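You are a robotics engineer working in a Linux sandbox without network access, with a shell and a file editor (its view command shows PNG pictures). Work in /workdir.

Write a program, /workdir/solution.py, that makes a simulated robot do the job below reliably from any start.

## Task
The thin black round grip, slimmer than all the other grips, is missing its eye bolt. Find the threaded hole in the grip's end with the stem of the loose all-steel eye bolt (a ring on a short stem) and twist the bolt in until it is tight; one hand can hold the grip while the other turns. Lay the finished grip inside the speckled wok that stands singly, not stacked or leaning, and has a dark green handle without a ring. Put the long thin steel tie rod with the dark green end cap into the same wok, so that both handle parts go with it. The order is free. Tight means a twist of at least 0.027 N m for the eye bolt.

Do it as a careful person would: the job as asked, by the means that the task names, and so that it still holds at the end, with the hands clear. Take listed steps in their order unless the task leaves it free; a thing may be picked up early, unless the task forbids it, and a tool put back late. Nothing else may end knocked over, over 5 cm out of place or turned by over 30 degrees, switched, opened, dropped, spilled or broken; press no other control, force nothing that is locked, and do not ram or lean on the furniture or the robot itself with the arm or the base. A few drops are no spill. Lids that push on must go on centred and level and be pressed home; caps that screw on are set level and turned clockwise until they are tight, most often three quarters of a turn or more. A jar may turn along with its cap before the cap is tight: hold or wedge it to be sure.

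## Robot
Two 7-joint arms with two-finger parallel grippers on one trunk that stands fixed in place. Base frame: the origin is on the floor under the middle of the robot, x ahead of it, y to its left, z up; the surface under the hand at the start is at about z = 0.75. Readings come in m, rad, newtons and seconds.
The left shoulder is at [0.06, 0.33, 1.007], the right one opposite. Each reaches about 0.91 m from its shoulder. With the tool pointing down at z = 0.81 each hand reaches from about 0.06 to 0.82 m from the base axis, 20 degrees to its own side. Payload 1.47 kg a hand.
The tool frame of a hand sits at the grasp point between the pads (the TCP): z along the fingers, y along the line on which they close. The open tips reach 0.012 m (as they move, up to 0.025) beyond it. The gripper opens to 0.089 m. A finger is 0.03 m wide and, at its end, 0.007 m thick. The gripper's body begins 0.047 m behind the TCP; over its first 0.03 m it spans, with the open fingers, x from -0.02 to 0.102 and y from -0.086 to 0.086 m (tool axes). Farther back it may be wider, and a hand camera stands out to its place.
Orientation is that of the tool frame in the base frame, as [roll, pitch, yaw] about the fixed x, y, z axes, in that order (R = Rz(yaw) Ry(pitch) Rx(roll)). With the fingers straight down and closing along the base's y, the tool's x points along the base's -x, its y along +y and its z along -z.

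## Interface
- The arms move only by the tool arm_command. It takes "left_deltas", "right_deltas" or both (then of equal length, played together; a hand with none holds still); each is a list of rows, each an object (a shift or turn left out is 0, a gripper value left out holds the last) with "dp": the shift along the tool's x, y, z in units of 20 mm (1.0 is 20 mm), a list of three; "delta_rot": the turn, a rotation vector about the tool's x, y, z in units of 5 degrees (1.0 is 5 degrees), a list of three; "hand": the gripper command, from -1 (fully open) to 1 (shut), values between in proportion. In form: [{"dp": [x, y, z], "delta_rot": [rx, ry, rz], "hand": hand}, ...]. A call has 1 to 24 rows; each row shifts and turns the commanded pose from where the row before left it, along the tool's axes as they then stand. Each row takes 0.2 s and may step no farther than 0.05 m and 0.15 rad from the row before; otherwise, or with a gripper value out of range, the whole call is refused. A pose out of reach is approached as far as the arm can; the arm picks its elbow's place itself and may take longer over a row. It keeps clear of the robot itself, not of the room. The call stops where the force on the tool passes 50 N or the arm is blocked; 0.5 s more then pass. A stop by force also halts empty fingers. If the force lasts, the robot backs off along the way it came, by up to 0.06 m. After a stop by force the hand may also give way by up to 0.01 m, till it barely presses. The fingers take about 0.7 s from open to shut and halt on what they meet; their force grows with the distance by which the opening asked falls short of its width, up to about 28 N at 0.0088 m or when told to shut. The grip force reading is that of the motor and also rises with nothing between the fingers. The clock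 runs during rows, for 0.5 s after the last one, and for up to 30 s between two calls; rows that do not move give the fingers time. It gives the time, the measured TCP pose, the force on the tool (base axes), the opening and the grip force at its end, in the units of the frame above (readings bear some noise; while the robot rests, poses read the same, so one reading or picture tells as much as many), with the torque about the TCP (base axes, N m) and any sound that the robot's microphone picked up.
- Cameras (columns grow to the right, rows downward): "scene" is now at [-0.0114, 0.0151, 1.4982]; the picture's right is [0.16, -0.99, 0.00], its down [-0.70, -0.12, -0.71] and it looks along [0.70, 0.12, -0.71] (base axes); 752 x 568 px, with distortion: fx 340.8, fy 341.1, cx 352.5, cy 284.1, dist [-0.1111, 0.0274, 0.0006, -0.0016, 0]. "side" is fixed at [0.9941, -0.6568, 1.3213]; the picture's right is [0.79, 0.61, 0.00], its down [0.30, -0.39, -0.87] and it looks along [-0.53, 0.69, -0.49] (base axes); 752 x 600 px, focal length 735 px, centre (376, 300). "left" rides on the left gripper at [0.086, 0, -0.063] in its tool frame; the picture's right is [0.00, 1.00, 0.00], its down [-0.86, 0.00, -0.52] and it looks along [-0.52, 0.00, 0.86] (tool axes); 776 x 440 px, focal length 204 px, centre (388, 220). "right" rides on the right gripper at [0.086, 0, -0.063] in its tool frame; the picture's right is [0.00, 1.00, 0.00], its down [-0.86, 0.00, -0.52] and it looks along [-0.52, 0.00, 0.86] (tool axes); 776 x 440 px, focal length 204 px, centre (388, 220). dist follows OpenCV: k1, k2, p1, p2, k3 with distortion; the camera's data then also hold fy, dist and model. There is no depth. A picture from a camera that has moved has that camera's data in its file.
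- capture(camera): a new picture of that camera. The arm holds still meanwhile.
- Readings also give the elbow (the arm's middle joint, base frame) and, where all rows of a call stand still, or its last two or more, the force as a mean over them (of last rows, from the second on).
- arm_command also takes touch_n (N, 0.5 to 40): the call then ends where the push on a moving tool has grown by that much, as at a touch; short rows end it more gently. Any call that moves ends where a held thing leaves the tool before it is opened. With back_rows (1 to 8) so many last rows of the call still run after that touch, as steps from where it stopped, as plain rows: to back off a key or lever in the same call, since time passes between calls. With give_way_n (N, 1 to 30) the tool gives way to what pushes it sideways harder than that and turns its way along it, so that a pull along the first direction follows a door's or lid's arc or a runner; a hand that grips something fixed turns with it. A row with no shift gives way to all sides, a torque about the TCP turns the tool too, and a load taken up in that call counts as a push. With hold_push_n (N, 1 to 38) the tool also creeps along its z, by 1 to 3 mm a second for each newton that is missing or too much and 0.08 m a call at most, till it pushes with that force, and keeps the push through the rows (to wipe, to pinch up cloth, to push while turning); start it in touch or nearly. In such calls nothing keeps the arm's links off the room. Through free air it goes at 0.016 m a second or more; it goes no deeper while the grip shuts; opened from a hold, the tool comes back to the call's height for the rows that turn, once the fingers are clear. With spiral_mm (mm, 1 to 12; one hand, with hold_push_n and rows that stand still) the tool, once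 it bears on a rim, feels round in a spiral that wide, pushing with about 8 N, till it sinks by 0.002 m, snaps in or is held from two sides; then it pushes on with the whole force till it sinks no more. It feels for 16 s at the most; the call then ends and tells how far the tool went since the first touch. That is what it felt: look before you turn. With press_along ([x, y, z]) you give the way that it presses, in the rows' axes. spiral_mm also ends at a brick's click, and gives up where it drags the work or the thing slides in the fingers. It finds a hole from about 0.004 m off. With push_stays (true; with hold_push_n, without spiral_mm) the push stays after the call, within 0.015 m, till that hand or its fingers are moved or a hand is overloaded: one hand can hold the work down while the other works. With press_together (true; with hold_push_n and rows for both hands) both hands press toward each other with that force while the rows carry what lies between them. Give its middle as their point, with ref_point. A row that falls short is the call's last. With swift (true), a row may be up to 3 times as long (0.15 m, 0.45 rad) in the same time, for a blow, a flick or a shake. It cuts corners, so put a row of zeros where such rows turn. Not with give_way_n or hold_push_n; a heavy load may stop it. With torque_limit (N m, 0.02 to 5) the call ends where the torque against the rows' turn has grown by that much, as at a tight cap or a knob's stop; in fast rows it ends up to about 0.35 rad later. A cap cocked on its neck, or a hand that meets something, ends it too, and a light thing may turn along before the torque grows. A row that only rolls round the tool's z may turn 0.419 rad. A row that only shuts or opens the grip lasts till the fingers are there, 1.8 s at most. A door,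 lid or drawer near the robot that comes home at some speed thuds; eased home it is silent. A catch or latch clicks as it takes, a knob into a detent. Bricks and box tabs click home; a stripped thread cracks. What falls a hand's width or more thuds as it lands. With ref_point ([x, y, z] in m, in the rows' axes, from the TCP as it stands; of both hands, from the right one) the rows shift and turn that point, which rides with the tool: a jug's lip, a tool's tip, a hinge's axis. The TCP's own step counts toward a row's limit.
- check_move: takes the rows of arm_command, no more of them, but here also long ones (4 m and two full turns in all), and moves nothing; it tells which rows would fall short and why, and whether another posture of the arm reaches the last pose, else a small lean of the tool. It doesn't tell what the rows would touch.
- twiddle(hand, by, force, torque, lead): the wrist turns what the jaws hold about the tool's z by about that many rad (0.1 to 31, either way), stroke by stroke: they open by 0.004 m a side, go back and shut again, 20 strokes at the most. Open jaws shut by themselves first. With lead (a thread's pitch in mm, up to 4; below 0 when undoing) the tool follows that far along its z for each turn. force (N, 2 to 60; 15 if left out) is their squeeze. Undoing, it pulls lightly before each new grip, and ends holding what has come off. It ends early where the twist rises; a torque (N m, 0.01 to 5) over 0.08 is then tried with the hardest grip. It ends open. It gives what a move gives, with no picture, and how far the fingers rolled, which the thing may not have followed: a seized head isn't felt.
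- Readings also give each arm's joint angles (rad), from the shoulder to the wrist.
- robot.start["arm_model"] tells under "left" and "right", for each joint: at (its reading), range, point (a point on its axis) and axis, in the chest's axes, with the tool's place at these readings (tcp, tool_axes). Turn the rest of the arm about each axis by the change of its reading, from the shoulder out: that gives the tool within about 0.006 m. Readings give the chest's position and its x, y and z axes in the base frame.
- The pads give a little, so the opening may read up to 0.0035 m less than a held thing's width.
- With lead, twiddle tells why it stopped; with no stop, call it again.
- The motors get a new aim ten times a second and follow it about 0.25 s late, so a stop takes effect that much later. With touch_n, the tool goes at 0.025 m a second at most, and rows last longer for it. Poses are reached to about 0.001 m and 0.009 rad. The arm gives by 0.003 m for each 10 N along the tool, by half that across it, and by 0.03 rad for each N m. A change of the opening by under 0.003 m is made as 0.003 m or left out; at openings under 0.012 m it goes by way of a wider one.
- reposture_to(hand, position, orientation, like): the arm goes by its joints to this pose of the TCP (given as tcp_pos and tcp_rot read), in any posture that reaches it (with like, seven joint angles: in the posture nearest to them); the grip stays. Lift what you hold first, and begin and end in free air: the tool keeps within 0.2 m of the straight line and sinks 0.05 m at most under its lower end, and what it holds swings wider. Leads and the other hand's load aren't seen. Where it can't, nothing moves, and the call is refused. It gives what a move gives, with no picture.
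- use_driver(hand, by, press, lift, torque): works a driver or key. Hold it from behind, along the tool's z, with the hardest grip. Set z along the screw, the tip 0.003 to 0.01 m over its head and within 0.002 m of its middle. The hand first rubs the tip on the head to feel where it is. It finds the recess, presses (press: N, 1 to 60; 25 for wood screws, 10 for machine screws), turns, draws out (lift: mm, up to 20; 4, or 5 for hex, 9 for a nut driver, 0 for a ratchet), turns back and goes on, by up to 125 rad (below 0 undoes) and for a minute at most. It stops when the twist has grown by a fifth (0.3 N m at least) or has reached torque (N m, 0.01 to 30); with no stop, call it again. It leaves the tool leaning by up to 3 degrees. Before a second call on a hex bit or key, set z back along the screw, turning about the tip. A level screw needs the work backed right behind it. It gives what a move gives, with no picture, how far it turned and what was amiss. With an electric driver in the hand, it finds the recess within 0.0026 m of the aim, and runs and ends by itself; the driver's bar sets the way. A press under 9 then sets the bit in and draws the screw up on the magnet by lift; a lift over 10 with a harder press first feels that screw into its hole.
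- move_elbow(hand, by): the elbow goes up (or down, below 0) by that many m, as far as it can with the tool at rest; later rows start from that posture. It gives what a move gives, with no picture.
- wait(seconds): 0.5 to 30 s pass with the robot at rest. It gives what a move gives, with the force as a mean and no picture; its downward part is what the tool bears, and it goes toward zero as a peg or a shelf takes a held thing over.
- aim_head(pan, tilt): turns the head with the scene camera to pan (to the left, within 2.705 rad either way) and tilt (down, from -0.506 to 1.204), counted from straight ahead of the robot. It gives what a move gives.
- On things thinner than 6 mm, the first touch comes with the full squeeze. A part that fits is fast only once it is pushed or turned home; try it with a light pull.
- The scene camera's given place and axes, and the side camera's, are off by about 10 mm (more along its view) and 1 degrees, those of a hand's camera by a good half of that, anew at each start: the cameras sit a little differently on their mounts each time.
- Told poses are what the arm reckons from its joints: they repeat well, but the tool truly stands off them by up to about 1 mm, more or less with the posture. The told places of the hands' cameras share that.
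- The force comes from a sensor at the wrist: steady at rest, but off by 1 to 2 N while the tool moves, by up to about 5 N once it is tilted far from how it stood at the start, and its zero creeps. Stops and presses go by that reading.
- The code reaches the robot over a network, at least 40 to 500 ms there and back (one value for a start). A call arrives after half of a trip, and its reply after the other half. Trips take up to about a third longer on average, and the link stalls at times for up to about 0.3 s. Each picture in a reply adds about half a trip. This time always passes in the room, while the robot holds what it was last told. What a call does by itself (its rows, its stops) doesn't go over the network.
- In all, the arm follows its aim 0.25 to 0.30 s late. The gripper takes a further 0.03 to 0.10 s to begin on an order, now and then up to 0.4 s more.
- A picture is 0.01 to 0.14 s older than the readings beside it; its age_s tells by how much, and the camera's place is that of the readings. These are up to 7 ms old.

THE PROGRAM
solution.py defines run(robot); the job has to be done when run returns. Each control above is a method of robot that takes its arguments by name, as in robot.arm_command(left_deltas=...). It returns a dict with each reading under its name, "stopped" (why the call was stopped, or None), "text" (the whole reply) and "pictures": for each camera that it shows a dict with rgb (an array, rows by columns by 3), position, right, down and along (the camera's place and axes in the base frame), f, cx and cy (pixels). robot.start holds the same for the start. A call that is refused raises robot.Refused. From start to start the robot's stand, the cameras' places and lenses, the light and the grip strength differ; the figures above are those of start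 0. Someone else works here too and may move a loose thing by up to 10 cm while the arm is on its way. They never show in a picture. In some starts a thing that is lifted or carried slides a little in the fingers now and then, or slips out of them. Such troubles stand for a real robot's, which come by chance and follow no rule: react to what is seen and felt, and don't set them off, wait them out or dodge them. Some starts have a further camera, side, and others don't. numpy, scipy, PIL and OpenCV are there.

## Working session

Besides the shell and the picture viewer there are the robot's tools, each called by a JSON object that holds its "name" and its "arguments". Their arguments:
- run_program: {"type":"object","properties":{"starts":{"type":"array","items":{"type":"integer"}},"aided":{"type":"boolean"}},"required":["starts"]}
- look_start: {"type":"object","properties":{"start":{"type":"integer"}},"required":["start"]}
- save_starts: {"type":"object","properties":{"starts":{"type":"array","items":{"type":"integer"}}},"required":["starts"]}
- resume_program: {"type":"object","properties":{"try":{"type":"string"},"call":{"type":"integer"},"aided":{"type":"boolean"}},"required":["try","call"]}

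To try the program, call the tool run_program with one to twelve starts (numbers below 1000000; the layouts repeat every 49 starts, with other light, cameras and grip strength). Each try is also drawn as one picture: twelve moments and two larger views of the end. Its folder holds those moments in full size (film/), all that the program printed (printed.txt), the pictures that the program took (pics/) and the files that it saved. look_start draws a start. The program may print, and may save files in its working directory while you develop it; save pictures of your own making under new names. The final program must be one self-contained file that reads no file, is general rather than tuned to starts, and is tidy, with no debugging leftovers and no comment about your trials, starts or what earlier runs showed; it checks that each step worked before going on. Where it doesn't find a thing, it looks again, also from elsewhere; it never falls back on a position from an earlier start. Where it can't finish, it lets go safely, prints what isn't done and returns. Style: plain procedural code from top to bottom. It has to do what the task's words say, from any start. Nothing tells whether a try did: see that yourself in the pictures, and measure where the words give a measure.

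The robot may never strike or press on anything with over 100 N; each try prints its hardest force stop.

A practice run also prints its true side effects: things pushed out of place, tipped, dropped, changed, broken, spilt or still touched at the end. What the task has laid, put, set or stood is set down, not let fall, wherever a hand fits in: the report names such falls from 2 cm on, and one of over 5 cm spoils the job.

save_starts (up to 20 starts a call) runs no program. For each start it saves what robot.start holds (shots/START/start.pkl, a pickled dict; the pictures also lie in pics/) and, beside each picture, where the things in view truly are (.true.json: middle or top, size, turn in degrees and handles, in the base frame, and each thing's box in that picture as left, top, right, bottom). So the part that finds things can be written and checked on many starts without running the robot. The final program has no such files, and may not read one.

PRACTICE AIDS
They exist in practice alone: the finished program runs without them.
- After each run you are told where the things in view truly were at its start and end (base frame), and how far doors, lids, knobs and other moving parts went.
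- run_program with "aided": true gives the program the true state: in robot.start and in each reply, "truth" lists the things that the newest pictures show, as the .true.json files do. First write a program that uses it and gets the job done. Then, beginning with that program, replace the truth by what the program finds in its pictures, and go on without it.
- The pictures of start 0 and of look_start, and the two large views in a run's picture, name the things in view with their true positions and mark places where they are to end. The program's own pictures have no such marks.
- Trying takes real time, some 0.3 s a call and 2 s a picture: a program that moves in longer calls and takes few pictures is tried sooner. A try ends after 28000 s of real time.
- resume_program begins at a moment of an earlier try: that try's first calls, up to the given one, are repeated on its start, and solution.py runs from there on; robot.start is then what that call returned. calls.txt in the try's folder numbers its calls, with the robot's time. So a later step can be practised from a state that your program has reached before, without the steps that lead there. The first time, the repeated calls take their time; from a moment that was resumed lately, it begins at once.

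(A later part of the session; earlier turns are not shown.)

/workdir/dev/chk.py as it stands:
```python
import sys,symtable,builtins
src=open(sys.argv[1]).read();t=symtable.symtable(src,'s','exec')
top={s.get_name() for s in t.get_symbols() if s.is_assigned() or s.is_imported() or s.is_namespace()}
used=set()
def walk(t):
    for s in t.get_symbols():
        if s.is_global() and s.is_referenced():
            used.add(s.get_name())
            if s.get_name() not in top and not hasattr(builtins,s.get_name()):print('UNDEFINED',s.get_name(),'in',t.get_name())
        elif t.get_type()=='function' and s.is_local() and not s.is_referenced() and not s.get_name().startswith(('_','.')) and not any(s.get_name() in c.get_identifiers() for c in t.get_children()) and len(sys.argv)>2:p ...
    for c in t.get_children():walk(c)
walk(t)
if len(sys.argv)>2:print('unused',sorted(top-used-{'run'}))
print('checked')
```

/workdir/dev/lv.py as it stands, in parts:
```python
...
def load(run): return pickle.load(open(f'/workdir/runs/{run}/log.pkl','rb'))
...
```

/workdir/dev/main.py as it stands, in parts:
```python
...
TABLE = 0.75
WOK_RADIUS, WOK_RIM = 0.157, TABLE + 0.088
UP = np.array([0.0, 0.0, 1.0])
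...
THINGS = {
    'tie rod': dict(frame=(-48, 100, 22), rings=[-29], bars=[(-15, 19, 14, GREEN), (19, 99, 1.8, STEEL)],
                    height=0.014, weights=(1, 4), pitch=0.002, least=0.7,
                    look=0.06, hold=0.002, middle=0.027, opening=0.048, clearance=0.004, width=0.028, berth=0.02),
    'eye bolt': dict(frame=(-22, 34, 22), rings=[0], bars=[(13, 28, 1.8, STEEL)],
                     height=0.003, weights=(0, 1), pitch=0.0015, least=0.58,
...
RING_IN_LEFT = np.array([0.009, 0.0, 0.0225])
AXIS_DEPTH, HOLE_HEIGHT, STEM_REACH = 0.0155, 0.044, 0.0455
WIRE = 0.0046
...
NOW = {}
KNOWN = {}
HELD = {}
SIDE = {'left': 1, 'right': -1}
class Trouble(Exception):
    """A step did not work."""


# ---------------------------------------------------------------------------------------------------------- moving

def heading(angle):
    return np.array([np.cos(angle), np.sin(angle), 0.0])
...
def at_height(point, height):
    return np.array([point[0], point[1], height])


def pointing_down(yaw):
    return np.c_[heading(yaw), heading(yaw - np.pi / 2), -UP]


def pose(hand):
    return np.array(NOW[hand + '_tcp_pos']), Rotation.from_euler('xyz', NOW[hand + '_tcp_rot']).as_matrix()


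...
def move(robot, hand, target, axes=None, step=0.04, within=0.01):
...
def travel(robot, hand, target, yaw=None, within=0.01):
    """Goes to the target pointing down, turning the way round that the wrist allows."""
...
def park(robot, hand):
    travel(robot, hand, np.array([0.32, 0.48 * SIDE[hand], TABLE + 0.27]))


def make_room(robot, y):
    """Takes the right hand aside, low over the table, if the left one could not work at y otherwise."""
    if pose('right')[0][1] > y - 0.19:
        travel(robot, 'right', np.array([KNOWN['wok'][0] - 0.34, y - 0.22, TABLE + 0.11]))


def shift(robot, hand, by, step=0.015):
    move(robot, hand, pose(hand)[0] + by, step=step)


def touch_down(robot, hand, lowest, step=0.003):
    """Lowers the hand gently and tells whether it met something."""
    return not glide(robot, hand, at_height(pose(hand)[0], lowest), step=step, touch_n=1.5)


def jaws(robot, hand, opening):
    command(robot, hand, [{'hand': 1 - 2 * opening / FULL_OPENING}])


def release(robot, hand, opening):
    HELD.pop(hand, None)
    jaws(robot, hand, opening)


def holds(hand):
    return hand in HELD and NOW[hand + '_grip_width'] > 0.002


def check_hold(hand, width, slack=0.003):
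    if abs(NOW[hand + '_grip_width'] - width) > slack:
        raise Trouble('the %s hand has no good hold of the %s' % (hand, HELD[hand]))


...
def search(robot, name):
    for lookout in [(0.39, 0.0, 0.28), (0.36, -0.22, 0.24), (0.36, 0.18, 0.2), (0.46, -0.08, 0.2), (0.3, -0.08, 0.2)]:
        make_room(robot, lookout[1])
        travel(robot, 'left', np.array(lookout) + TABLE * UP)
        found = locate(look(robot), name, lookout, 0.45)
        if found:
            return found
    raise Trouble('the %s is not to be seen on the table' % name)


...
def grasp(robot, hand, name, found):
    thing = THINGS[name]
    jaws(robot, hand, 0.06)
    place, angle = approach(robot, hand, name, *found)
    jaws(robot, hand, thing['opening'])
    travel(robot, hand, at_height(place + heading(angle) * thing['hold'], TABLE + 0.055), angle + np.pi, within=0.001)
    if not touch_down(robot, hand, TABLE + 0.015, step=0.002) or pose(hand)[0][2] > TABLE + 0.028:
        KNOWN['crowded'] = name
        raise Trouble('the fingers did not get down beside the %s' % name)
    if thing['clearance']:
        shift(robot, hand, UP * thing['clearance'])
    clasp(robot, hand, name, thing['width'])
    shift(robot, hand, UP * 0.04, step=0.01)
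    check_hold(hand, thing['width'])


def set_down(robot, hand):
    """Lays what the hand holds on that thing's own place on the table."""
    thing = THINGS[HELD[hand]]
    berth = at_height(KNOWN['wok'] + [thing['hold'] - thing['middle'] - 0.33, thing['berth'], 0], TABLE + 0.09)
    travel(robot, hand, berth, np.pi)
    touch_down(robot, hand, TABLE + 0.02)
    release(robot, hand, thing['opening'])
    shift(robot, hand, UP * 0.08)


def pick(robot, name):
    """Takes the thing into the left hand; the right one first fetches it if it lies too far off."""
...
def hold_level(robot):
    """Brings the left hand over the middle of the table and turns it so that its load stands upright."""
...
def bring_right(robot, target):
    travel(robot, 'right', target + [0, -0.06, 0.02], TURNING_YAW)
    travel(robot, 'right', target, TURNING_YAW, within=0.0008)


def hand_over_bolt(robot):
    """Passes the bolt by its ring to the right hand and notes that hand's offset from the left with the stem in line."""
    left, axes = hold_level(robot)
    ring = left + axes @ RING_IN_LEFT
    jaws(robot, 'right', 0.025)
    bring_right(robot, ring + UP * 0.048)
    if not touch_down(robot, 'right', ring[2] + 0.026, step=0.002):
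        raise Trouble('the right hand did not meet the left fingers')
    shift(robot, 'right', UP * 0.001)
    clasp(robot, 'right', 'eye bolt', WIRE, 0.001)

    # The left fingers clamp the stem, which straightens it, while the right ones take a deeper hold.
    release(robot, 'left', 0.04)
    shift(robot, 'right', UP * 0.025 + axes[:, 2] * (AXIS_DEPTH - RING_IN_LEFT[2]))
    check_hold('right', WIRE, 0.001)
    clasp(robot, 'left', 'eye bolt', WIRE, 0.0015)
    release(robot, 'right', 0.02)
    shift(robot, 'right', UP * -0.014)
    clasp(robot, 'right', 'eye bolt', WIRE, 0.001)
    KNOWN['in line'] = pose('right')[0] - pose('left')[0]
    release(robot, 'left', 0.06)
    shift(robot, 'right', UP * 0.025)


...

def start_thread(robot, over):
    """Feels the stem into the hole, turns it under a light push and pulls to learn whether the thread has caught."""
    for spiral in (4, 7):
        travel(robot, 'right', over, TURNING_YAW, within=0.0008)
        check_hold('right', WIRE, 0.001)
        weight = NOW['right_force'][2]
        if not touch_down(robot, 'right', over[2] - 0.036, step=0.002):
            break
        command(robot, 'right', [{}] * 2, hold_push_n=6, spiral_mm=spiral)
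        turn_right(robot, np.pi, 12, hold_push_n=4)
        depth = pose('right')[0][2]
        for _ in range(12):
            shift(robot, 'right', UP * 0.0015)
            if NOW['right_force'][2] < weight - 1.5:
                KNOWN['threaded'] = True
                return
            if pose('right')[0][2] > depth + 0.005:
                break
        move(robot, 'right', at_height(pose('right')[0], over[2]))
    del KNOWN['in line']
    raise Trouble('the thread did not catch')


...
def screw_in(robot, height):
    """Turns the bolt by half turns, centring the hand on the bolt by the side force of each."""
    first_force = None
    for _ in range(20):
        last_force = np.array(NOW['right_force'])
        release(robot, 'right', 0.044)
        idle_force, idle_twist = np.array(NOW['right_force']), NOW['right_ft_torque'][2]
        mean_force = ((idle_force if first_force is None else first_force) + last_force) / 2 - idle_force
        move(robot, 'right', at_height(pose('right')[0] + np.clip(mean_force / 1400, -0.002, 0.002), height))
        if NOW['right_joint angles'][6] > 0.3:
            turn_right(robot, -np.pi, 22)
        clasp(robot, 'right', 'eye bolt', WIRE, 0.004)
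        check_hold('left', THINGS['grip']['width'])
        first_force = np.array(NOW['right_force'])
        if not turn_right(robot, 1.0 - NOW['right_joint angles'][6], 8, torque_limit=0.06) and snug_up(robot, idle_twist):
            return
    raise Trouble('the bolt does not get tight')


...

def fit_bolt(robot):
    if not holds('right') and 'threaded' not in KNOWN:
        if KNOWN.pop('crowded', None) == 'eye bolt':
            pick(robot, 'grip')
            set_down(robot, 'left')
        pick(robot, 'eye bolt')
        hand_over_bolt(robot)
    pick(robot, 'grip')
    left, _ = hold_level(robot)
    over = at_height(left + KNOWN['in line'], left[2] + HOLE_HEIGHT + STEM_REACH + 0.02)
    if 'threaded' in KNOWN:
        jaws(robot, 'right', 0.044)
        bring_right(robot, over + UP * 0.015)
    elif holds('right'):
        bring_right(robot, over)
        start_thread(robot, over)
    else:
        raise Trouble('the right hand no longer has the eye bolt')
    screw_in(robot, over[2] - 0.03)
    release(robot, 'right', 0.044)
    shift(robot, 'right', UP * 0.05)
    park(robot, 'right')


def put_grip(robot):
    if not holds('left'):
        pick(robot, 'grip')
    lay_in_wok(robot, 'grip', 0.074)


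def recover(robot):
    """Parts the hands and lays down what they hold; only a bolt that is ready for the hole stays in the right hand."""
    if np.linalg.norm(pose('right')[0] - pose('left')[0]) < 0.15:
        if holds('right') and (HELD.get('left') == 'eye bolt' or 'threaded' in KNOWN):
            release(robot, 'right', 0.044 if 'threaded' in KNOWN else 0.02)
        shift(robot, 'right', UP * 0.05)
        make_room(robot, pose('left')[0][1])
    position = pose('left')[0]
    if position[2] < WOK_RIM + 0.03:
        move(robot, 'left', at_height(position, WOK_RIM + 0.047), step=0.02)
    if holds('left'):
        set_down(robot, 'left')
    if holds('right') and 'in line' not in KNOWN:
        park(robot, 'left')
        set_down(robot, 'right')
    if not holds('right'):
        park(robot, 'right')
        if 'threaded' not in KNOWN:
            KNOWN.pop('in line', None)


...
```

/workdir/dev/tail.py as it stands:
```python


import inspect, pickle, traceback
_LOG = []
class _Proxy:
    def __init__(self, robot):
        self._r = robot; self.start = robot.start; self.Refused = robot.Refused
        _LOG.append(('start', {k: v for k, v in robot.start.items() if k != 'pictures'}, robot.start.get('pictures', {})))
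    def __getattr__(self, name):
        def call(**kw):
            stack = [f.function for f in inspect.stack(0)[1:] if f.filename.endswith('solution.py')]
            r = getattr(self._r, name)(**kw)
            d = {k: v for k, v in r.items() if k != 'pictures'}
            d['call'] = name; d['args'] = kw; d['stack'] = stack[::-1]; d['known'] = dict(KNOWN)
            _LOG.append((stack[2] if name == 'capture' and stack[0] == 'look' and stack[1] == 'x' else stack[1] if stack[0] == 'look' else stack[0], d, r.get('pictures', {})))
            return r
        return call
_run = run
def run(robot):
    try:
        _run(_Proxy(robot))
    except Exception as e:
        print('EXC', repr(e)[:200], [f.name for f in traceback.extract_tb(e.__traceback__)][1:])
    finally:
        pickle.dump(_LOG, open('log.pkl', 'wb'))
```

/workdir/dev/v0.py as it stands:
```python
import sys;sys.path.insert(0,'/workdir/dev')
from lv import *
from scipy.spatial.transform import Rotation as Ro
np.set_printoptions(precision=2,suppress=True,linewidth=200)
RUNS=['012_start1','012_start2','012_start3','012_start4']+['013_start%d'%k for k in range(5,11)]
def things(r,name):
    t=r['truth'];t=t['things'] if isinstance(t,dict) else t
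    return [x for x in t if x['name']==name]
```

View /workdir/runs/017_start16/film.png

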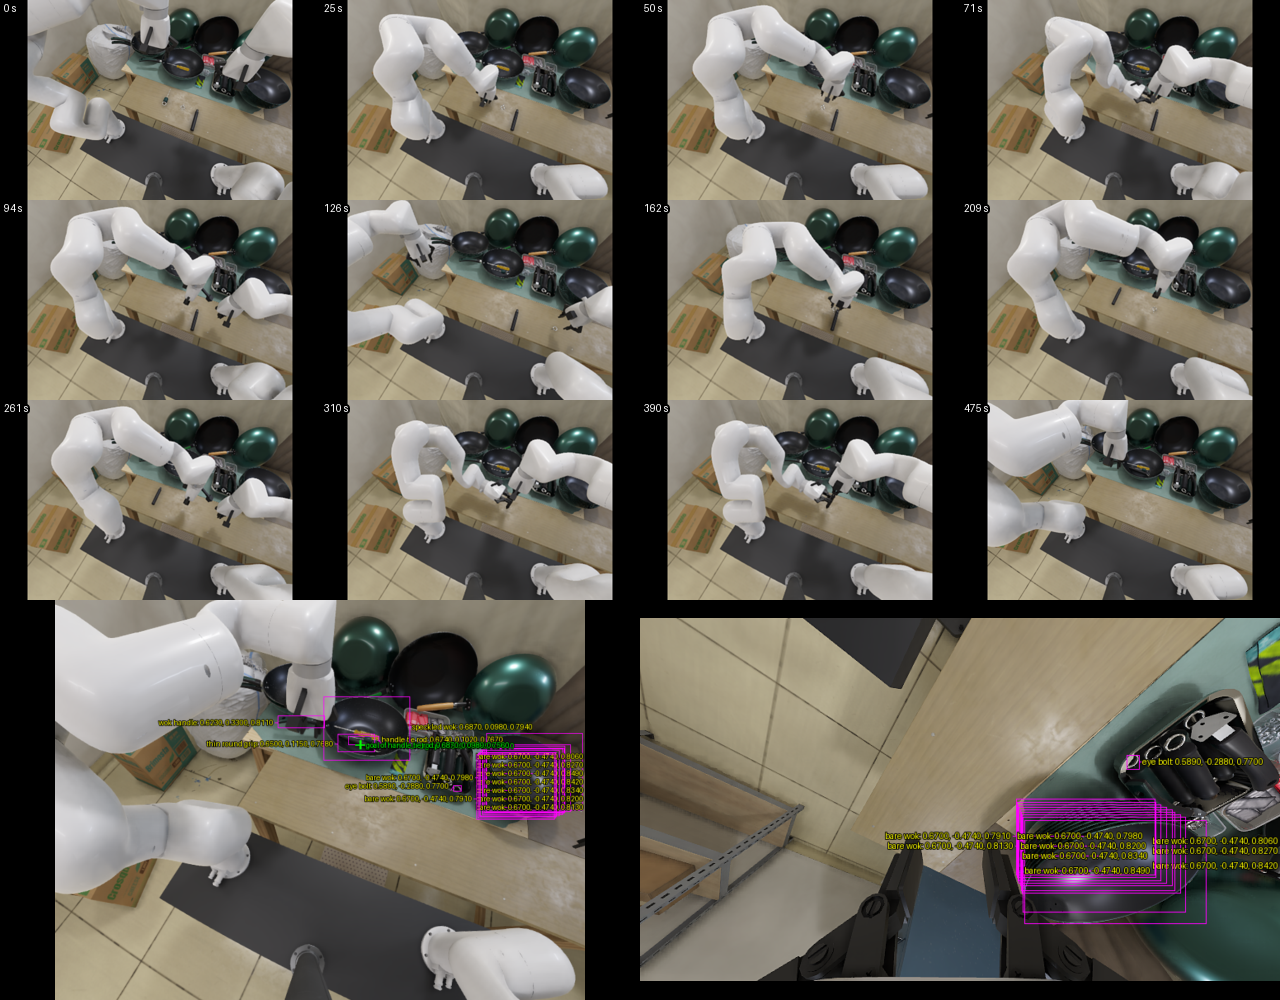

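```bash
cd /workdir && for s in 14 17 18 20 16; do echo == $s; python3 dev/tr.py 017_start$s | sed 's/run>persist>//' | cut -c1-250 | grep -E "start_thr>(touch|turn_)|start_thr r|snug|lay_in_wo>(touch|release)" | awk '{print}' | cut -c1-235; done; python3 dev/tr.py 017_start18 | sed 's/run>persist>//' | cut -c1-200 | grep -E "screw_in" | sed -n '1,12p;$p'
```

```text
== 14
 26  39.7 put_tie_r>lay_in_wo>touch_dow l 700.1 125.0 779.5 F[ 0.6 -0.6  1.1] Tz0.00 w28.4 q-1.56 cap/l 3.0 0.2 12.5 y t row 18 (left hand): the force on the tool changed b 
 27  40.8 put_tie_r>lay_in_wo>release>jaws l 700.0 125.1 779.4 F[ 0.2 -0.2  0.5] Tz0.00 w36.0 q-1.56  
 88 131.9 fit_bolt>start_thr>touch_dow r 410.3 -34.6 957.5 F[ 0.2 -0.3  0.5] Tz-0.01 w4.3 q-2.26 bolt/l 61.2 -0.9 15.0 y-10.0 t0 grip/l -33.8 0.1 16.3 y-10.0 t0 bolt/r -0.7 -0.3 21.5 y-10.0 t0 row 17 (right hand): the force on the tool
 89 137.3 fit_bolt>start_thr r 409.0 -37.7 951.3 F[0.3 0.  1.7] Tz-0.02 w4.3 q-2.28 bolt/l 56.7 -0.3 16.5 y-10.0 t1 grip/l -33.3 0.4 15.1 y-10.0 t1 bolt/r -0.7 0.3 21.3 y-10.0 t1 row 2 (right hand): it sank and bears again, or is  ['th
 90 141.2 fit_bolt>start_thr>turn_righ r 410.2 -37.3 949.4 F[ 1.4 -0.9  4. ] Tz0.00 w4.3 q0.86 bolt/l 56.2 0.2 17.3 y170.0 t2 grip/l -33.9 0.4 14.9 y-10.0 t2 bolt/r -1.4 0.6 21.4 y170.0 t2  
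162 283.9 fit_bolt>screw_in>snug_up r 409.4 -36.9 954.8 F[0.  0.3 0.4] Tz0.04 w4.3 q0.96 bolt/l 51.1 0.7 15.9 y-17.0 t2 grip/l -33.9 -0.0 14.2 y-16.0 t2 bolt/r -0.6 0.0 30.8 y-17.0 t2  
163 285.1 fit_bolt>screw_in>snug_up r 409.5 -37.0 955.0 F[-0.1  0.9  0.3] Tz0.19 w4.3 q1.01 bolt/l 51.0 0.7 15.4 y-19.0 t2 grip/l -34.0 0.1 13.7 y-19.0 t2 bolt/r -0.7 0.1 31.0 y-19.0 t2  
173 304.0 put_grip>lay_in_wo>touch_dow l 671.2 134.4 799.9 F[ 0.1  0.1 -0.2] Tz0.00 w22.0 q-1.45 bolt/l 51.5 0.3 15.5 y2.0 t92 grip/l -33.5 0.4 13.1 y2.0 t92 row 12 (left hand): the force on the tool changed b 
174 305.1 put_grip>lay_in_wo>release>jaws l 671.7 134.3 800.8 F[ 0.8 -0.4  2.3] Tz0.00 w29.5 q-1.45 bolt/l 51.7 -7.1 31.5 y5.0 t95 grip/l -33.5 -4.1 24.0 y5.0 t95  
== 17
 26  38.1 put_tie_r>lay_in_wo>touch_dow l 705.6 69.3 780.7 F[0.4 0.  0.2] Tz0.02 w28.4 q-1.31 cap/l 1.3 0.7 13.7 y t row 18 (left hand): the force on the tool changed b 
 27  39.1 put_tie_r>lay_in_wo>release>jaws l 705.6 69.3 780.7 F[0.1 0.  0. ] Tz0.02 w35.9 q-1.31  
 85 132.8 fit_bolt>start_thr>touch_dow r 414.8 -34.3 950.3 F[0.  0.2 0.3] Tz0.00 w4.3 q-2.27 bolt/l 54.0 0.6 15.2 y-10.0 t0 grip/l -37.0 0.4 16.6 y-9.0 t0 bolt/r 0.7 0.2 22.3 y-10.0 t0 row 19 (right hand): the force on the tool changed
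 86 150.0 fit_bolt>start_thr r 415.4 -32.5 948.8 F[-0.1 -1.9  7.2] Tz0.00 w4.3 q-2.27 bolt/l 53.8 0.3 15.6 y-10.0 t0 grip/l -37.2 0.3 16.2 y-9.0 t0 bolt/r 0.3 -0.5 22.8 y-10.0 t0  ['the right tool went since the first touch: [0.0003, 0
 87 153.8 fit_bolt>start_thr>turn_righ r 414.5 -32.7 949.2 F[-0.9 -2.3  4. ] Tz0.00 w4.3 q0.87 bolt/l 52.9 -0.2 15.2 y170.0 t1 grip/l -37.1 0.2 16.7 y-9.0 t1 bolt/r 0.6 0.1 23.2 y170.0 t1  
158 294.7 fit_bolt>screw_in>snug_up r 414.4 -33.9 953.7 F[0.  0.7 0.2] Tz0.28 w4.9 q0.93 bolt/l 47.1 0.1 15.1 y-12.0 t0 grip/l -36.9 0.1 15.6 y-12.0 t0 bolt/r -0.4 0.1 32.7 y-12.0 t0  
167 313.3 put_grip>lay_in_wo>touch_dow l 672.1 78.4 799.9 F[ 0.3 -0.7  0.1] Tz-0.03 w21.9 q-1.19 bolt/l 47.4 0.3 14.8 y1.0 t89 grip/l -36.6 0.2 16.0 y1.0 t89 row 12 (left hand): the force on the tool changed b 
168 314.4 put_grip>lay_in_wo>release>jaws l 672.4 78.7 800.1 F[0.1 0.1 0.8] Tz0.01 w30.0 q-1.19 bolt/l 47.8 -4.6 29.1 y3.0 t93 grip/l -36.2 -3.6 24.1 y3.0 t93  
== 18
 26  44.3 put_tie_r>lay_in_wo>touch_dow l 705.2 22.6 781.2 F[0.4 0.1 0.3] Tz0.01 w28.1 q-1.16 cap/l 12.7 -0.1 13.3 y t row 18 (left hand): the force on the tool changed b 
 27  45.5 put_tie_r>lay_in_wo>release>jaws l 705.2 22.7 781.2 F[0.2 0.1 0.2] Tz0.00 w35.5 q-1.16  
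 82 149.0 fit_bolt>start_thr>touch_dow r 414.0 -34.7 957.6 F[ 0.8 -0.7  1.3] Tz0.00 w4.4 q-2.26 bolt/l 63.1 0.6 14.0 y-10.0 t1 grip/l -32.9 0.3 16.0 y-9.0 t0 bolt/r 0.1 0.6 19.6 y-10.0 t1 row 16 (right hand): the force on the tool chan
 83 166.3 fit_bolt>start_thr r 416.0 -33.6 951.4 F[-1.6 -4.7  6.3] Tz0.00 w4.4 q-2.27 bolt/l 57.2 1.0 16.3 y-10.0 t1 grip/l -32.8 0.2 15.1 y-10.0 t1 bolt/r 0.2 0.5 20.4 y-10.0 t1  ['the right tool went since the first touch: [0.0021, 0
 84 170.3 fit_bolt>start_thr>turn_righ r 415.8 -34.4 952.4 F[-1.7 -3.5  3.9] Tz0.00 w4.4 q0.87 bolt/l 56.9 0.1 16.4 y170.0 t0 grip/l -33.1 0.3 15.5 y-10.0 t0 bolt/r 1.1 -0.5 20.4 y170.0 t0  
155 323.0 fit_bolt>screw_in>snug_up r 412.6 -36.7 953.7 F[ 0.4 -1.   0.7] Tz0.32 w4.4 q0.92 bolt/l 51.3 0.4 16.2 y-13.0 t1 grip/l -32.7 0.6 15.2 y-13.0 t1 bolt/r 0.3 -0.6 27.7 y-13.0 t1  
164 342.4 put_grip>lay_in_wo>touch_dow l 675.6 32.2 794.5 F[ 0.3 -0.8  0.4] Tz-0.03 w21.9 q-1.04 bolt/l 52.2 -0.2 14.6 y2.0 t91 grip/l -32.9 0.3 13.4 y2.0 t91 row 14 (left hand): the force on the tool changed b 
165 343.6 put_grip>lay_in_wo>release>jaws l 675.7 32.4 794.4 F[0.2 0.1 0.1] Tz0.02 w29.9 q-1.04 bolt/l 51.6 -4.2 25.5 y4.0 t94 grip/l -32.5 -3.6 19.3 y4.0 t94  
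== 20
 26  41.2 put_tie_r>lay_in_wo>touch_dow l 708.5 119.8 780.3 F[0.3 0.3 0.4] Tz0.00 w28.4 q-1.45 cap/l 1.8 0.5 13.3 y t row 20 (left hand): the force on the tool changed b 
 27  43.0 put_tie_r>lay_in_wo>release>jaws l 708.4 119.7 779.2 F[0. 0. 0.] Tz0.01 w36.0 q-1.45  
 83 132.6 fit_bolt>start_thr>touch_dow r 416.4 -35.8 953.9 F[0.3 0.1 1.2] Tz0.00 w4.4 q-2.28 bolt/l 57.2 0.5 16.3 y-10.0 t0 grip/l -32.8 -0.5 16.2 y-11.0 t0 bolt/r -0.7 -0.2 21.9 y-10.0 t0 row 19 (right hand): the force on the tool cha
 84 150.1 fit_bolt>start_thr r 414.8 -37.9 952.9 F[1.6 2.  5.1] Tz0.00 w4.4 q-2.28 bolt/l 57.1 0.1 16.5 y-10.0 t1 grip/l -32.9 -0.3 15.8 y-11.0 t1 bolt/r -1.2 -0.1 21.9 y-10.0 t1  ['the right tool went since the first touch: [-0.0016, 
 85 153.9 fit_bolt>start_thr>turn_righ r 415.9 -38.5 952.8 F[4.2 2.1 3.1] Tz-0.01 w4.4 q0.86 bolt/l 56.6 0.0 16.4 y170.0 t1 grip/l -33.4 -0.4 15.6 y-11.0 t1 bolt/r -1.0 -0.1 21.8 y170.0 t1  
156 297.5 fit_bolt>screw_in>snug_up r 417.3 -35.9 954.3 F[ 0.   0.1 -0.4] Tz0.21 w4.4 q0.93 bolt/l 51.4 0.2 16.1 y-14.0 t0 grip/l -33.6 -0.3 15.5 y-14.0 t0 bolt/r -0.3 0.3 28.3 y-14.0 t0  
165 315.3 put_grip>lay_in_wo>touch_dow l 677.8 131.8 796.7 F[-0.4  0.  -0.1] Tz0.00 w22.0 q-1.35 bolt/l 51.8 -0.3 15.7 y1.0 t90 grip/l -33.2 0.2 15.7 y1.0 t90 row 13 (left hand): the force on the tool changed b 
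166 316.4 put_grip>lay_in_wo>release>jaws l 678.0 131.9 796.9 F[0.6 0.2 0. ] Tz0.02 w30.0 q-1.35 bolt/l 52.0 -6.0 28.9 y4.0 t94 grip/l -32.0 -3.5 22.9 y4.0 t94  
== 16
 26  38.5 put_tie_r>lay_in_wo>touch_dow l 657.3 75.2 779.5 F[0.6 0.  0.2] Tz0.01 w28.4 q-1.27 cap/l 2.3 -0.5 12.5 y t row 19 (left hand): the force on the tool changed b 
 27  39.5 put_tie_r>lay_in_wo>release>jaws l 657.3 75.2 779.5 F[0.3 0.1 0. ] Tz0.00 w36.0 q-1.27  
177 292.3 fit_bolt>start_thr>touch_dow r 362.9 -35.3 956.7 F[ 0.2 -0.2  0.4] Tz-0.01 w4.3 q-2.21 bolt/l 59.2 -0.0 14.9 y-10.0 t0 grip/l -31.8 -0.0 15.2 y-10.0 t0 bolt/r 0.1 0.4 23.7 y-10.0 t0 row 16 (right hand): the force on the tool 
178 309.5 fit_bolt>start_thr r 360.1 -37.7 955.8 F[4.4 0.8 4.9] Tz-0.01 w4.3 q-2.21 bolt/l 58.9 -0.1 15.8 y-10.0 t1 grip/l -31.1 -0.5 15.4 y-8.0 t1 bolt/r 0.4 0.6 23.8 y-10.0 t1  ['the right tool went since the first touch: [-0.003, -0
179 313.3 fit_bolt>start_thr>turn_righ r 360.0 -37.8 955.6 F[3.9 1.  3.4] Tz0.00 w4.3 q0.89 bolt/l 58.5 0.2 15.7 y170.0 t1 grip/l -31.5 -0.1 15.2 y-8.0 t1 bolt/r -0.2 -0.7 23.6 y170.0 t1  
250 450.4 fit_bolt>screw_in>snug_up r 362.8 -35.5 953.6 F[ 0.8  0.  -0.4] Tz0.27 w4.3 q0.90 bolt/l 53.4 -0.3 15.1 y-10.0 t0 grip/l -31.6 -0.3 15.4 y-10.0 t0 bolt/r 0.2 -0.6 26.6 y-10.0 t0  
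259 468.0 put_grip>lay_in_wo>touch_dow l 624.0 82.5 799.5 F[ 0.8 -0.4 -0.4] Tz-0.04 w21.6 q-0.85 bolt/l 53.6 -0.8 14.3 y3.0 t88 grip/l -30.4 -0.3 16.6 y3.0 t88 row 13 (left hand): the force on the tool changed b 
260 469.0 put_grip>lay_in_wo>release>jaws l 623.9 82.6 799.5 F[ 0.5  0.3 -0.5] Tz0.00 w29.5 q-0.85 bolt/l 54.7 -4.8 28.8 y3.0 t93 grip/l -30.4 -4.3 24.4 y3.0 t93  
 89 176.7 fit_bolt>screw_in>release>jaws r 414.0 -35.7 953.8 F[ 0.4 -0.7  0.7] Tz-0.01 w44.0 q0.88 bolt/l 56.6 0.1 16.1 y170.0 t1 grip/l -33.4 0.1 16.0 y-11.0 t1  
 90 177.8 fit_bolt>screw_in>move r 416.1 -34.4 958.8 F[ 0.2 -1.2  0.3] Tz0.00 w44.0 q0.87 bolt/l 56.7 0.2 16.1 y170.0 t1 grip/l -33.3 0.2 16.1 y-10.0 t1  
 91 180.5 fit_bolt>screw_in>turn_righ r 416.1 -34.4 958.7 F[ 0.5 -0.9  0.4] Tz0.00 w44.0 q-2.27 bolt/l 56.6 0.1 16.0 y170.0 t1 grip/l -33.4 0.1 15.9 y-11.0 t1  
 92 181.9 fit_bolt>screw_in>clasp>jaws r 416.2 -34.4 958.5 F[ 0.  -2.7  0.8] Tz0.01 w8.3 q-2.27 bolt/l 56.9 0.2 15.8 y170.0 t0 grip/l -33.1 0.2 15.8 y-10.0 t0 bolt/r 2.2 -1.1 26.5 y170.0 t0  
 93 183.1 fit_bolt>screw_in>clasp>jaws r 416.3 -35.5 958.1 F[-0.2 -4.   0.1] Tz0.00 w4.4 q-2.27 bolt/l 56.8 0.9 16.3 y170.0 t0 grip/l -33.2 -0.1 16.1 y-10.0 t0 bolt/r 2.5 0.1 26.1 y170.0 t0  
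 94 188.7 fit_bolt>screw_in>turn_righ r 413.7 -34.1 957.9 F[-3.9 -3.2  0.6] Tz-0.02 w4.4 q0.99 bolt/l 56.4 -0.1 15.6 y-17.0 t0 grip/l -32.6 -0.1 15.6 y-10.0 t0 bolt/r 3.2 -1.1 25.9 y-17.0 t0  
 95 190.6 fit_bolt>screw_in>release>jaws r 413.6 -34.2 957.6 F[ 0.5 -0.8  0.5] Tz0.00 w44.0 q0.99 bolt/l 56.9 0.2 16.0 y-17.0 t0 grip/l -33.1 0.2 16.0 y-11.0 t0  
 96 191.6 fit_bolt>screw_in>move r 414.1 -35.6 955.9 F[ 0.3 -0.4  0.6] Tz-0.01 w44.0 q0.99 bolt/l 57.0 0.3 16.1 y-17.0 t0 grip/l -33.0 0.3 16.1 y-11.0 t0  
 97 194.2 fit_bolt>screw_in>turn_righ r 414.3 -35.7 955.7 F[ 0.7 -0.6  0.7] Tz0.00 w44.0 q-2.15 bolt/l 56.9 0.2 15.9 y-17.0 t0 grip/l -33.1 0.2 15.9 y-11.0 t0  
 98 195.7 fit_bolt>screw_in>clasp>jaws r 414.7 -35.7 955.8 F[ 0.3 -0.8  0.8] Tz0.00 w8.0 q-2.15 bolt/l 57.0 0.2 16.0 y-17.0 t0 grip/l -33.0 0.2 16.0 y-11.0 t0 bolt/r 0.7 -0.6 23.8 y-17.0 t0  
 99 196.9 fit_bolt>screw_in>clasp>jaws r 414.7 -36.2 955.7 F[-0.1 -2.4  0.8] Tz-0.01 w4.4 q-2.15 bolt/l 56.8 0.5 15.9 y-17.0 t0 grip/l -33.2 0.5 15.9 y-10.0 t0 bolt/r 1.1 0.9 23.7 y-17.0 t0  
100 202.3 fit_bolt>screw_in>turn_righ r 413.1 -35.9 955.4 F[-2.1 -2.1  1. ] Tz0.00 w4.4 q1.00 bolt/l 56.2 0.1 16.3 y163.0 t0 grip/l -32.8 0.1 16.3 y-10.0 t0 bolt/r 1.8 -0.4 23.4 y163.0 t0  
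155 323.0 fit_bolt>screw_in>snug_up r 412.6 -36.7 953.7 F[ 0.4 -1.   0.7] Tz0.32 w4.4 q0.92 bolt/l 51.3 0.4 16.2 y-13.0 t1 grip/l -32.7 0.6 15.2 y-13.0 t1 bolt/r 0.3 -0.6 27.7 y-13.0 t1  
```

```bash
cd /workdir && cat > dev/rod.py <<'E'
exec(open('/workdir/dev/tr.py').read().split("if __name__")[0])
for run in sys.argv[1:]:
    L=load(run);last=None;print('==',run)
    for i,(t,r,p) in enumerate(L):
        if 'truth' in r and 'time' in r:
            s=' '.join('%s %s y%s t%s %s'%(n[-3:],np.array(x['centre'])*1e3,x.get('yaw'),x.get('tilt'),x.get('slid','')) for n in('tie rod end cap','handle tie rod') for x in things(r,n))
            if s!=last and i>10: print(i,'>'.join(x[:9] for x in r['stack'][3:] if x not in('command','glide')),np.array(r['left_tcp_pos'])*1e3,'w%.1f'%(r['left_grip_width']*1e3),s)
            last=s
E
python3 dev/rod.py 017_start18 017_start14 | cut -c1-220 | head -60
```

```text
== 017_start18
21 put_tie_r>pick>grasp>shift>move [416.7  62.9 816.2] w28.4 cap [412.  63. 803.] yNone tNone  rod [435.  63. 802.] y-91.0 t87 
22 put_tie_r>lay_in_wo>travel>move [475.8  18.6 884.6] w28.1 cap [476.   7. 870.] yNone tNone  rod [475.  29. 869.] y2.0 t86 
23 put_tie_r>lay_in_wo>move [705.9  21.4 887.9] w28.1 cap [708.   9. 875.] yNone tNone  rod [707.  31. 873.] y2.0 t86 
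25 put_tie_r>lay_in_wo>move [705.5  21.9 828.1] w28.1 cap [707.  10. 815.] yNone tNone  rod [707.  32. 813.] y2.0 t86 
26 put_tie_r>lay_in_wo>touch_dow [705.2  22.6 781.2] w28.1 cap [707.  10. 768.] yNone tNone  rod [706.  32. 766.] y2.0 t86 
27 put_tie_r>lay_in_wo>release>jaws [705.2  22.7 781.2] w35.5 cap [708.   9. 767.] yNone tNone  rod [707.  32. 767.] y2.0 t89 
62 fit_bolt>pick>search>travel>move [ 389.    -0.4 1029.8] w59.7 rod [707.  32. 767.] y2.0 t89 
76 fit_bolt>hold_leve>travel>move [415.6 -20.2 875.3] w22.4 cap [708.   9. 767.] yNone tNone  rod [707.  32. 767.] y2.0 t89 
165 put_grip>lay_in_wo>release>jaws [675.7  32.4 794.4] w29.9 cap [712.   9. 767.] yNone tNone  rod [712.  32. 767.] y0.0 t89 
166 put_grip>lay_in_wo>move [675.4  32.  904.8] w29.6 cap [726.  10. 767.] yNone tNone  rod [726.  32. 767.] y0.0 t89 
168 withdraw>travel>move [ 379.2  200.5 1050.6] w29.6 rod [726.  32. 767.] y0.0 t89 
== 017_start14
20 put_tie_r>pick>grasp>clasp>jaws [416.7 162.9 776.6] w28.4 cap [415. 162. 764.] yNone tNone  rod [442. 163. 764.] y-88.0 t89 
21 put_tie_r>pick>grasp>shift>move [417.3 163.1 817.1] w28.4 cap [416. 163. 805.] yNone tNone  rod [442. 164. 804.] y-88.0 t89 
22 put_tie_r>lay_in_wo>travel>move [481.8 119.9 885.8] w28.4 cap [482. 118. 873.] yNone tNone  rod [482. 145. 873.] y0.0 t89 
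23 put_tie_r>lay_in_wo>move [709.9 124.7 885.7] w28.4 cap [710. 122. 874.] yNone tNone  rod [710. 147. 873.] y0.0 t88 
25 put_tie_r>lay_in_wo>move [700.1 125.3 829.5] w28.4 cap [700. 122. 817.] yNone tNone  rod [700. 148. 816.] y1.0 t88 
26 put_tie_r>lay_in_wo>touch_dow [700.1 125.  779.5] w28.4 cap [700. 122. 767.] yNone tNone  rod [700. 147. 767.] y1.0 t88 
27 put_tie_r>lay_in_wo>release>jaws [700.  125.1 779.4] w36.0 cap [700. 122. 767.] yNone tNone  rod [700. 147. 767.] y1.0 t89 
65 fit_bolt>pick>search>travel>move [ 389.    -0.7 1030.8] w59.9 rod [700. 147. 767.] y1.0 t89 
79 fit_bolt>hold_leve>travel>move [411.2 -20.6 875.2] w22.3 cap [700. 122. 767.] yNone tNone  rod [700. 147. 767.] y1.0 t89 
174 put_grip>lay_in_wo>release>jaws [671.7 134.3 800.8] w29.5 cap [704. 122. 767.] yNone tNone  rod [704. 147. 767.] y0.0 t89 
175 put_grip>lay_in_wo>move [670.8 134.7 904.4] w29.5 cap [722. 122. 767.] yNone tNone  rod [721. 148. 767.] y-8.0 t89 
177 withdraw>travel>move [ 380.8  199.2 1050.9] w29.5 rod [721. 148. 767.] y-8.0 t89 
```

```bash
cd /workdir && cp dev/main.py dev/main_v17.py && python3 - <<'E'
s=open('dev/main.py').read()
def rep(a,b):
    global s
    assert s.count(a)==1,(s.count(a),a)
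    s=s.replace(a,b)
rep('''    """A step did not work."""
''','''    """A step did not work."""


class Hidden(Trouble):
    """A thing cannot be seen, or the fingers cannot get at it."""
''')
rep("raise Trouble('the %s is not to be seen on the table' % name)","raise Hidden('the %s is not to be seen on the table' % name)")
rep('''    if not touch_down(robot, hand, TABLE + 0.015, step=0.002) or pose(hand)[0][2] > TABLE + 0.028:
        KNOWN['crowded'] = name
        raise Trouble('the fingers did not get down beside the %s' % name)
''','''    if not touch_down(robot, hand, TABLE + 0.015, step=0.002) or pose(hand)[0][2] > TABLE + 0.027 + thing['clearance']:
        shift(robot, hand, UP * 0.06)
        raise Hidden('the fingers did not get down beside the %s' % name)
''')
rep('''def set_down(robot, hand):
    """Lays what the hand holds on that thing's own place on the table."""
    thing = THINGS[HELD[hand]]
    berth = at_height(KNOWN['wok'] + [thing['hold'] - thing['middle'] - 0.33, thing['berth'], 0], TABLE + 0.09)
    travel(robot, hand, berth, np.pi)
''','''def set_down(robot, hand, y=None):
    """Lays what the hand holds on the table, at y or else on that thing's own place. An upright bolt is tipped over."""
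    thing = THINGS[HELD[hand]]
    berth = at_height(KNOWN['wok'] + [thing['hold'] - thing['middle'] - 0.33, thing['berth'], 0], TABLE + 0.09)
    if y is not None:
        berth[1] = y
    travel(robot, hand, berth, np.pi)
    if NOW[hand + '_grip_width'] < 0.01:
        move(robot, hand, berth, Rotation.from_rotvec([0.4, 0, 0]).as_matrix() @ pointing_down(np.pi))
''')
rep('''def start_thread(robot, over):
    """Feels the stem into the hole, turns it under a light push and pulls to learn whether the thread has caught."""
''','''def start_thread(robot, over):
    """Feels the stem into the hole, turns it under a light push and pulls to learn whether the thread has caught.

    Gives the height of the hand at which it did.
    """
''')
rep("over[2] - 0.036, step=0.002","over[2] - 0.054, step=0.002")
rep('''                KNOWN['threaded'] = True
                return
''','''                return depth
''')
rep('''    del KNOWN['in line']
    raise Trouble('the thread did not catch')
''','''    KNOWN['misses'] += 1
    raise Trouble('the thread did not catch')
''')
rep('''    KNOWN['in line'] = pose('right')[0] - pose('left')[0]
''','''    KNOWN['in line'], KNOWN['misses'] = pose('right')[0] - pose('left')[0], 0
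''')
rep('''    first_force = None
    for _ in range(20):
''','''    first_force = None
    KNOWN['threaded'] = False
    for _ in range(20):
''')
rep('''        check_hold('left', THINGS['grip']['width'])
        first_force''','''        KNOWN['threaded'] = True
        check_hold('left', THINGS['grip']['width'])
        first_force''')
a=s.index('def fit_bolt');b=s.index('def put_grip')
s=s[:a]+'''def pick_bolt(robot):
    try:
        pick(robot, 'eye bolt')
    except Hidden:
        pick(robot, 'grip')
        y = pose('left')[0][1]
        set_down(robot, 'left', y + 0.12 if y < 0.05 else y - 0.12)
        pick(robot, 'eye bolt')


def fit_bolt(robot):
    if not holds('right') and not KNOWN['threaded']:
        pick_bolt(robot)
        hand_over_bolt(robot)
    pick(robot, 'grip')
    left, _ = hold_level(robot)
    over = at_height(left + KNOWN['in line'], left[2] + HOVER_HEIGHT)
    height = left[2] + TURNING_HEIGHT
    if KNOWN['threaded']:
        jaws(robot, 'right', 0.044)
        bring_right(robot, over + UP * 0.015)
    else:
        check_hold('right', WIRE, 0.001)
        bring_right(robot, over)
        height = min(height, start_thread(robot, over) - 0.001)
    screw_in(robot, height)
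    release(robot, 'right', 0.044)
    shift(robot, 'right', UP * 0.05)
    park(robot, 'right')


'''+s[b:]
rep("AXIS_DEPTH, HOLE_HEIGHT, STEM_REACH = 0.0155, 0.044, 0.0455","AXIS_DEPTH, HOVER_HEIGHT, TURNING_HEIGHT = 0.0155, 0.115, 0.077")
rep("over[2] - 0.054, step=0.002","over[2] - 0.06, step=0.002")
a=s.index('def recover');
s=s[:a]+'''def recover(robot, keep_bolt=True):
    """Parts the hands and lays down what they hold; a bolt that is ready for the hole may stay in the right hand."""
    if np.linalg.norm(pose('right')[0] - pose('left')[0]) < 0.15:
        if holds('right') and (HELD.get('left') == 'eye bolt' or KNOWN['threaded']):
            release(robot, 'right', 0.044 if KNOWN['threaded'] else 0.02)
        shift(robot, 'right', UP * 0.05)
        make_room(robot, pose('left')[0][1])
    position = pose('left')[0]
    if position[2] < WOK_RIM + 0.03:
        move(robot, 'left', at_height(position, WOK_RIM + 0.047), step=0.02)
    if holds('left'):
        set_down(robot, 'left')
    if holds('right') and not (keep_bolt and NOW['right_grip_width'] < 0.01 and KNOWN['misses'] < 2):
        park(robot, 'left')
        set_down(robot, 'right')
    if not holds('right'):
        park(robot, 'right')


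def persist(robot, step, tries):
    for count in range(tries):
        try:
            if count:
                recover(robot)
            step(robot)
            return True
        except (Trouble, robot.Refused) as trouble:
            print('Setback:', trouble)
    return False


def withdraw(robot):
    recover(robot, keep_bolt=False)
    travel(robot, 'left', np.array([0.38, 0.2, TABLE + 0.3]))


def run(robot):
    NOW.update(robot.start)
    steps = [(get_ready, 2, 'finding the wok'), (put_tie_rod, 6, 'putting the tie rod into the wok'),
             (fit_bolt, 14, 'screwing the eye bolt tight'), (put_grip, 6, 'laying the grip into the wok')]
    while steps and persist(robot, *steps[0][:2]):
        steps.pop(0)
    persist(robot, withdraw, 2)
    print('Not done: ' + ', '.join(step[2] for step in steps) if steps else 'All done.')
'''
rep("KNOWN = {}\n","KNOWN = {'threaded': False, 'misses': 0}\n")
rep('''    left, axes = hold_level(robot)
    ring =''','''    KNOWN['misses'] = 2
    left, axes = hold_level(robot)
    ring =''')
rep('''        raise Trouble('the %s hand has no good hold of the %s' % (hand, HELD[hand]))''','''        raise Trouble('the %s hand has no good hold of the %s' % (hand, HELD[hand]))''')
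open('dev/main.py','w').write(s)
E
grep -n "misses" dev/main.py
```

```text
40:KNOWN = {'threaded': False, 'misses': 0}
438:    KNOWN['misses'] = 2
456:    KNOWN['in line'], KNOWN['misses'] = pose('right')[0] - pose('left')[0], 0
487:    KNOWN['misses'] += 1
583:    if holds('right') and not (keep_bolt and NOW['right_grip_width'] < 0.01 and KNOWN['misses'] < 2):
```

```bash
cd /workdir && python3 - <<'E'
s=open('dev/main.py').read()
def rep(a,b):
    global s
    assert s.count(a)==1,(s.count(a),a)
    s=s.replace(a,b)
rep("KNOWN = {'threaded': False, 'misses': 0}","KNOWN = {'threaded': False, 'chances': 0}")
rep("    KNOWN['misses'] = 2\n","")
rep("KNOWN['in line'], KNOWN['misses'] = pose('right')[0] - pose('left')[0], 0","KNOWN['in line'], KNOWN['chances'] = pose('right')[0] - pose('left')[0], 2")
rep("    KNOWN['misses'] += 1\n","")
rep("not (keep_bolt and NOW['right_grip_width'] < 0.01 and KNOWN['misses'] < 2)","not KNOWN['chances']")
rep("def recover(robot, keep_bolt=True):","def recover(robot):")
rep("    recover(robot, keep_bolt=False)\n","    KNOWN['chances'] = 0\n    recover(robot)\n")
rep("        check_hold('right', WIRE, 0.001)\n        bring_right","        KNOWN['chances'] -= 1\n        check_hold('right', WIRE, 0.001)\n        bring_right")
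rep("        pick_bolt(robot)\n","        KNOWN['chances'] = 0\n        pick_bolt(robot)\n")
rep("        park(robot, 'left')\n        if holds('right'):\n","        KNOWN['chances'] = 0\n        park(robot, 'left')\n        if holds('right'):\n")
rep("raise Trouble('the %s hand has no good hold of the %s' % (hand, HELD[hand]))","raise Trouble('the %s hand has no good hold' % hand)")
rep("not KNOWN['chances']","KNOWN['chances'] < 1")
rep("a bolt that is ready for the hole may stay in the right hand.","a bolt that has chances left to find the hole stays in the right hand.")
open('dev/main.py','w').write(s)
E
cat dev/main.py dev/tail.py > solution.py && python3 dev/chk.py solution.py; wc -l dev/main.py
```

```text
checked
616 dev/main.py
```

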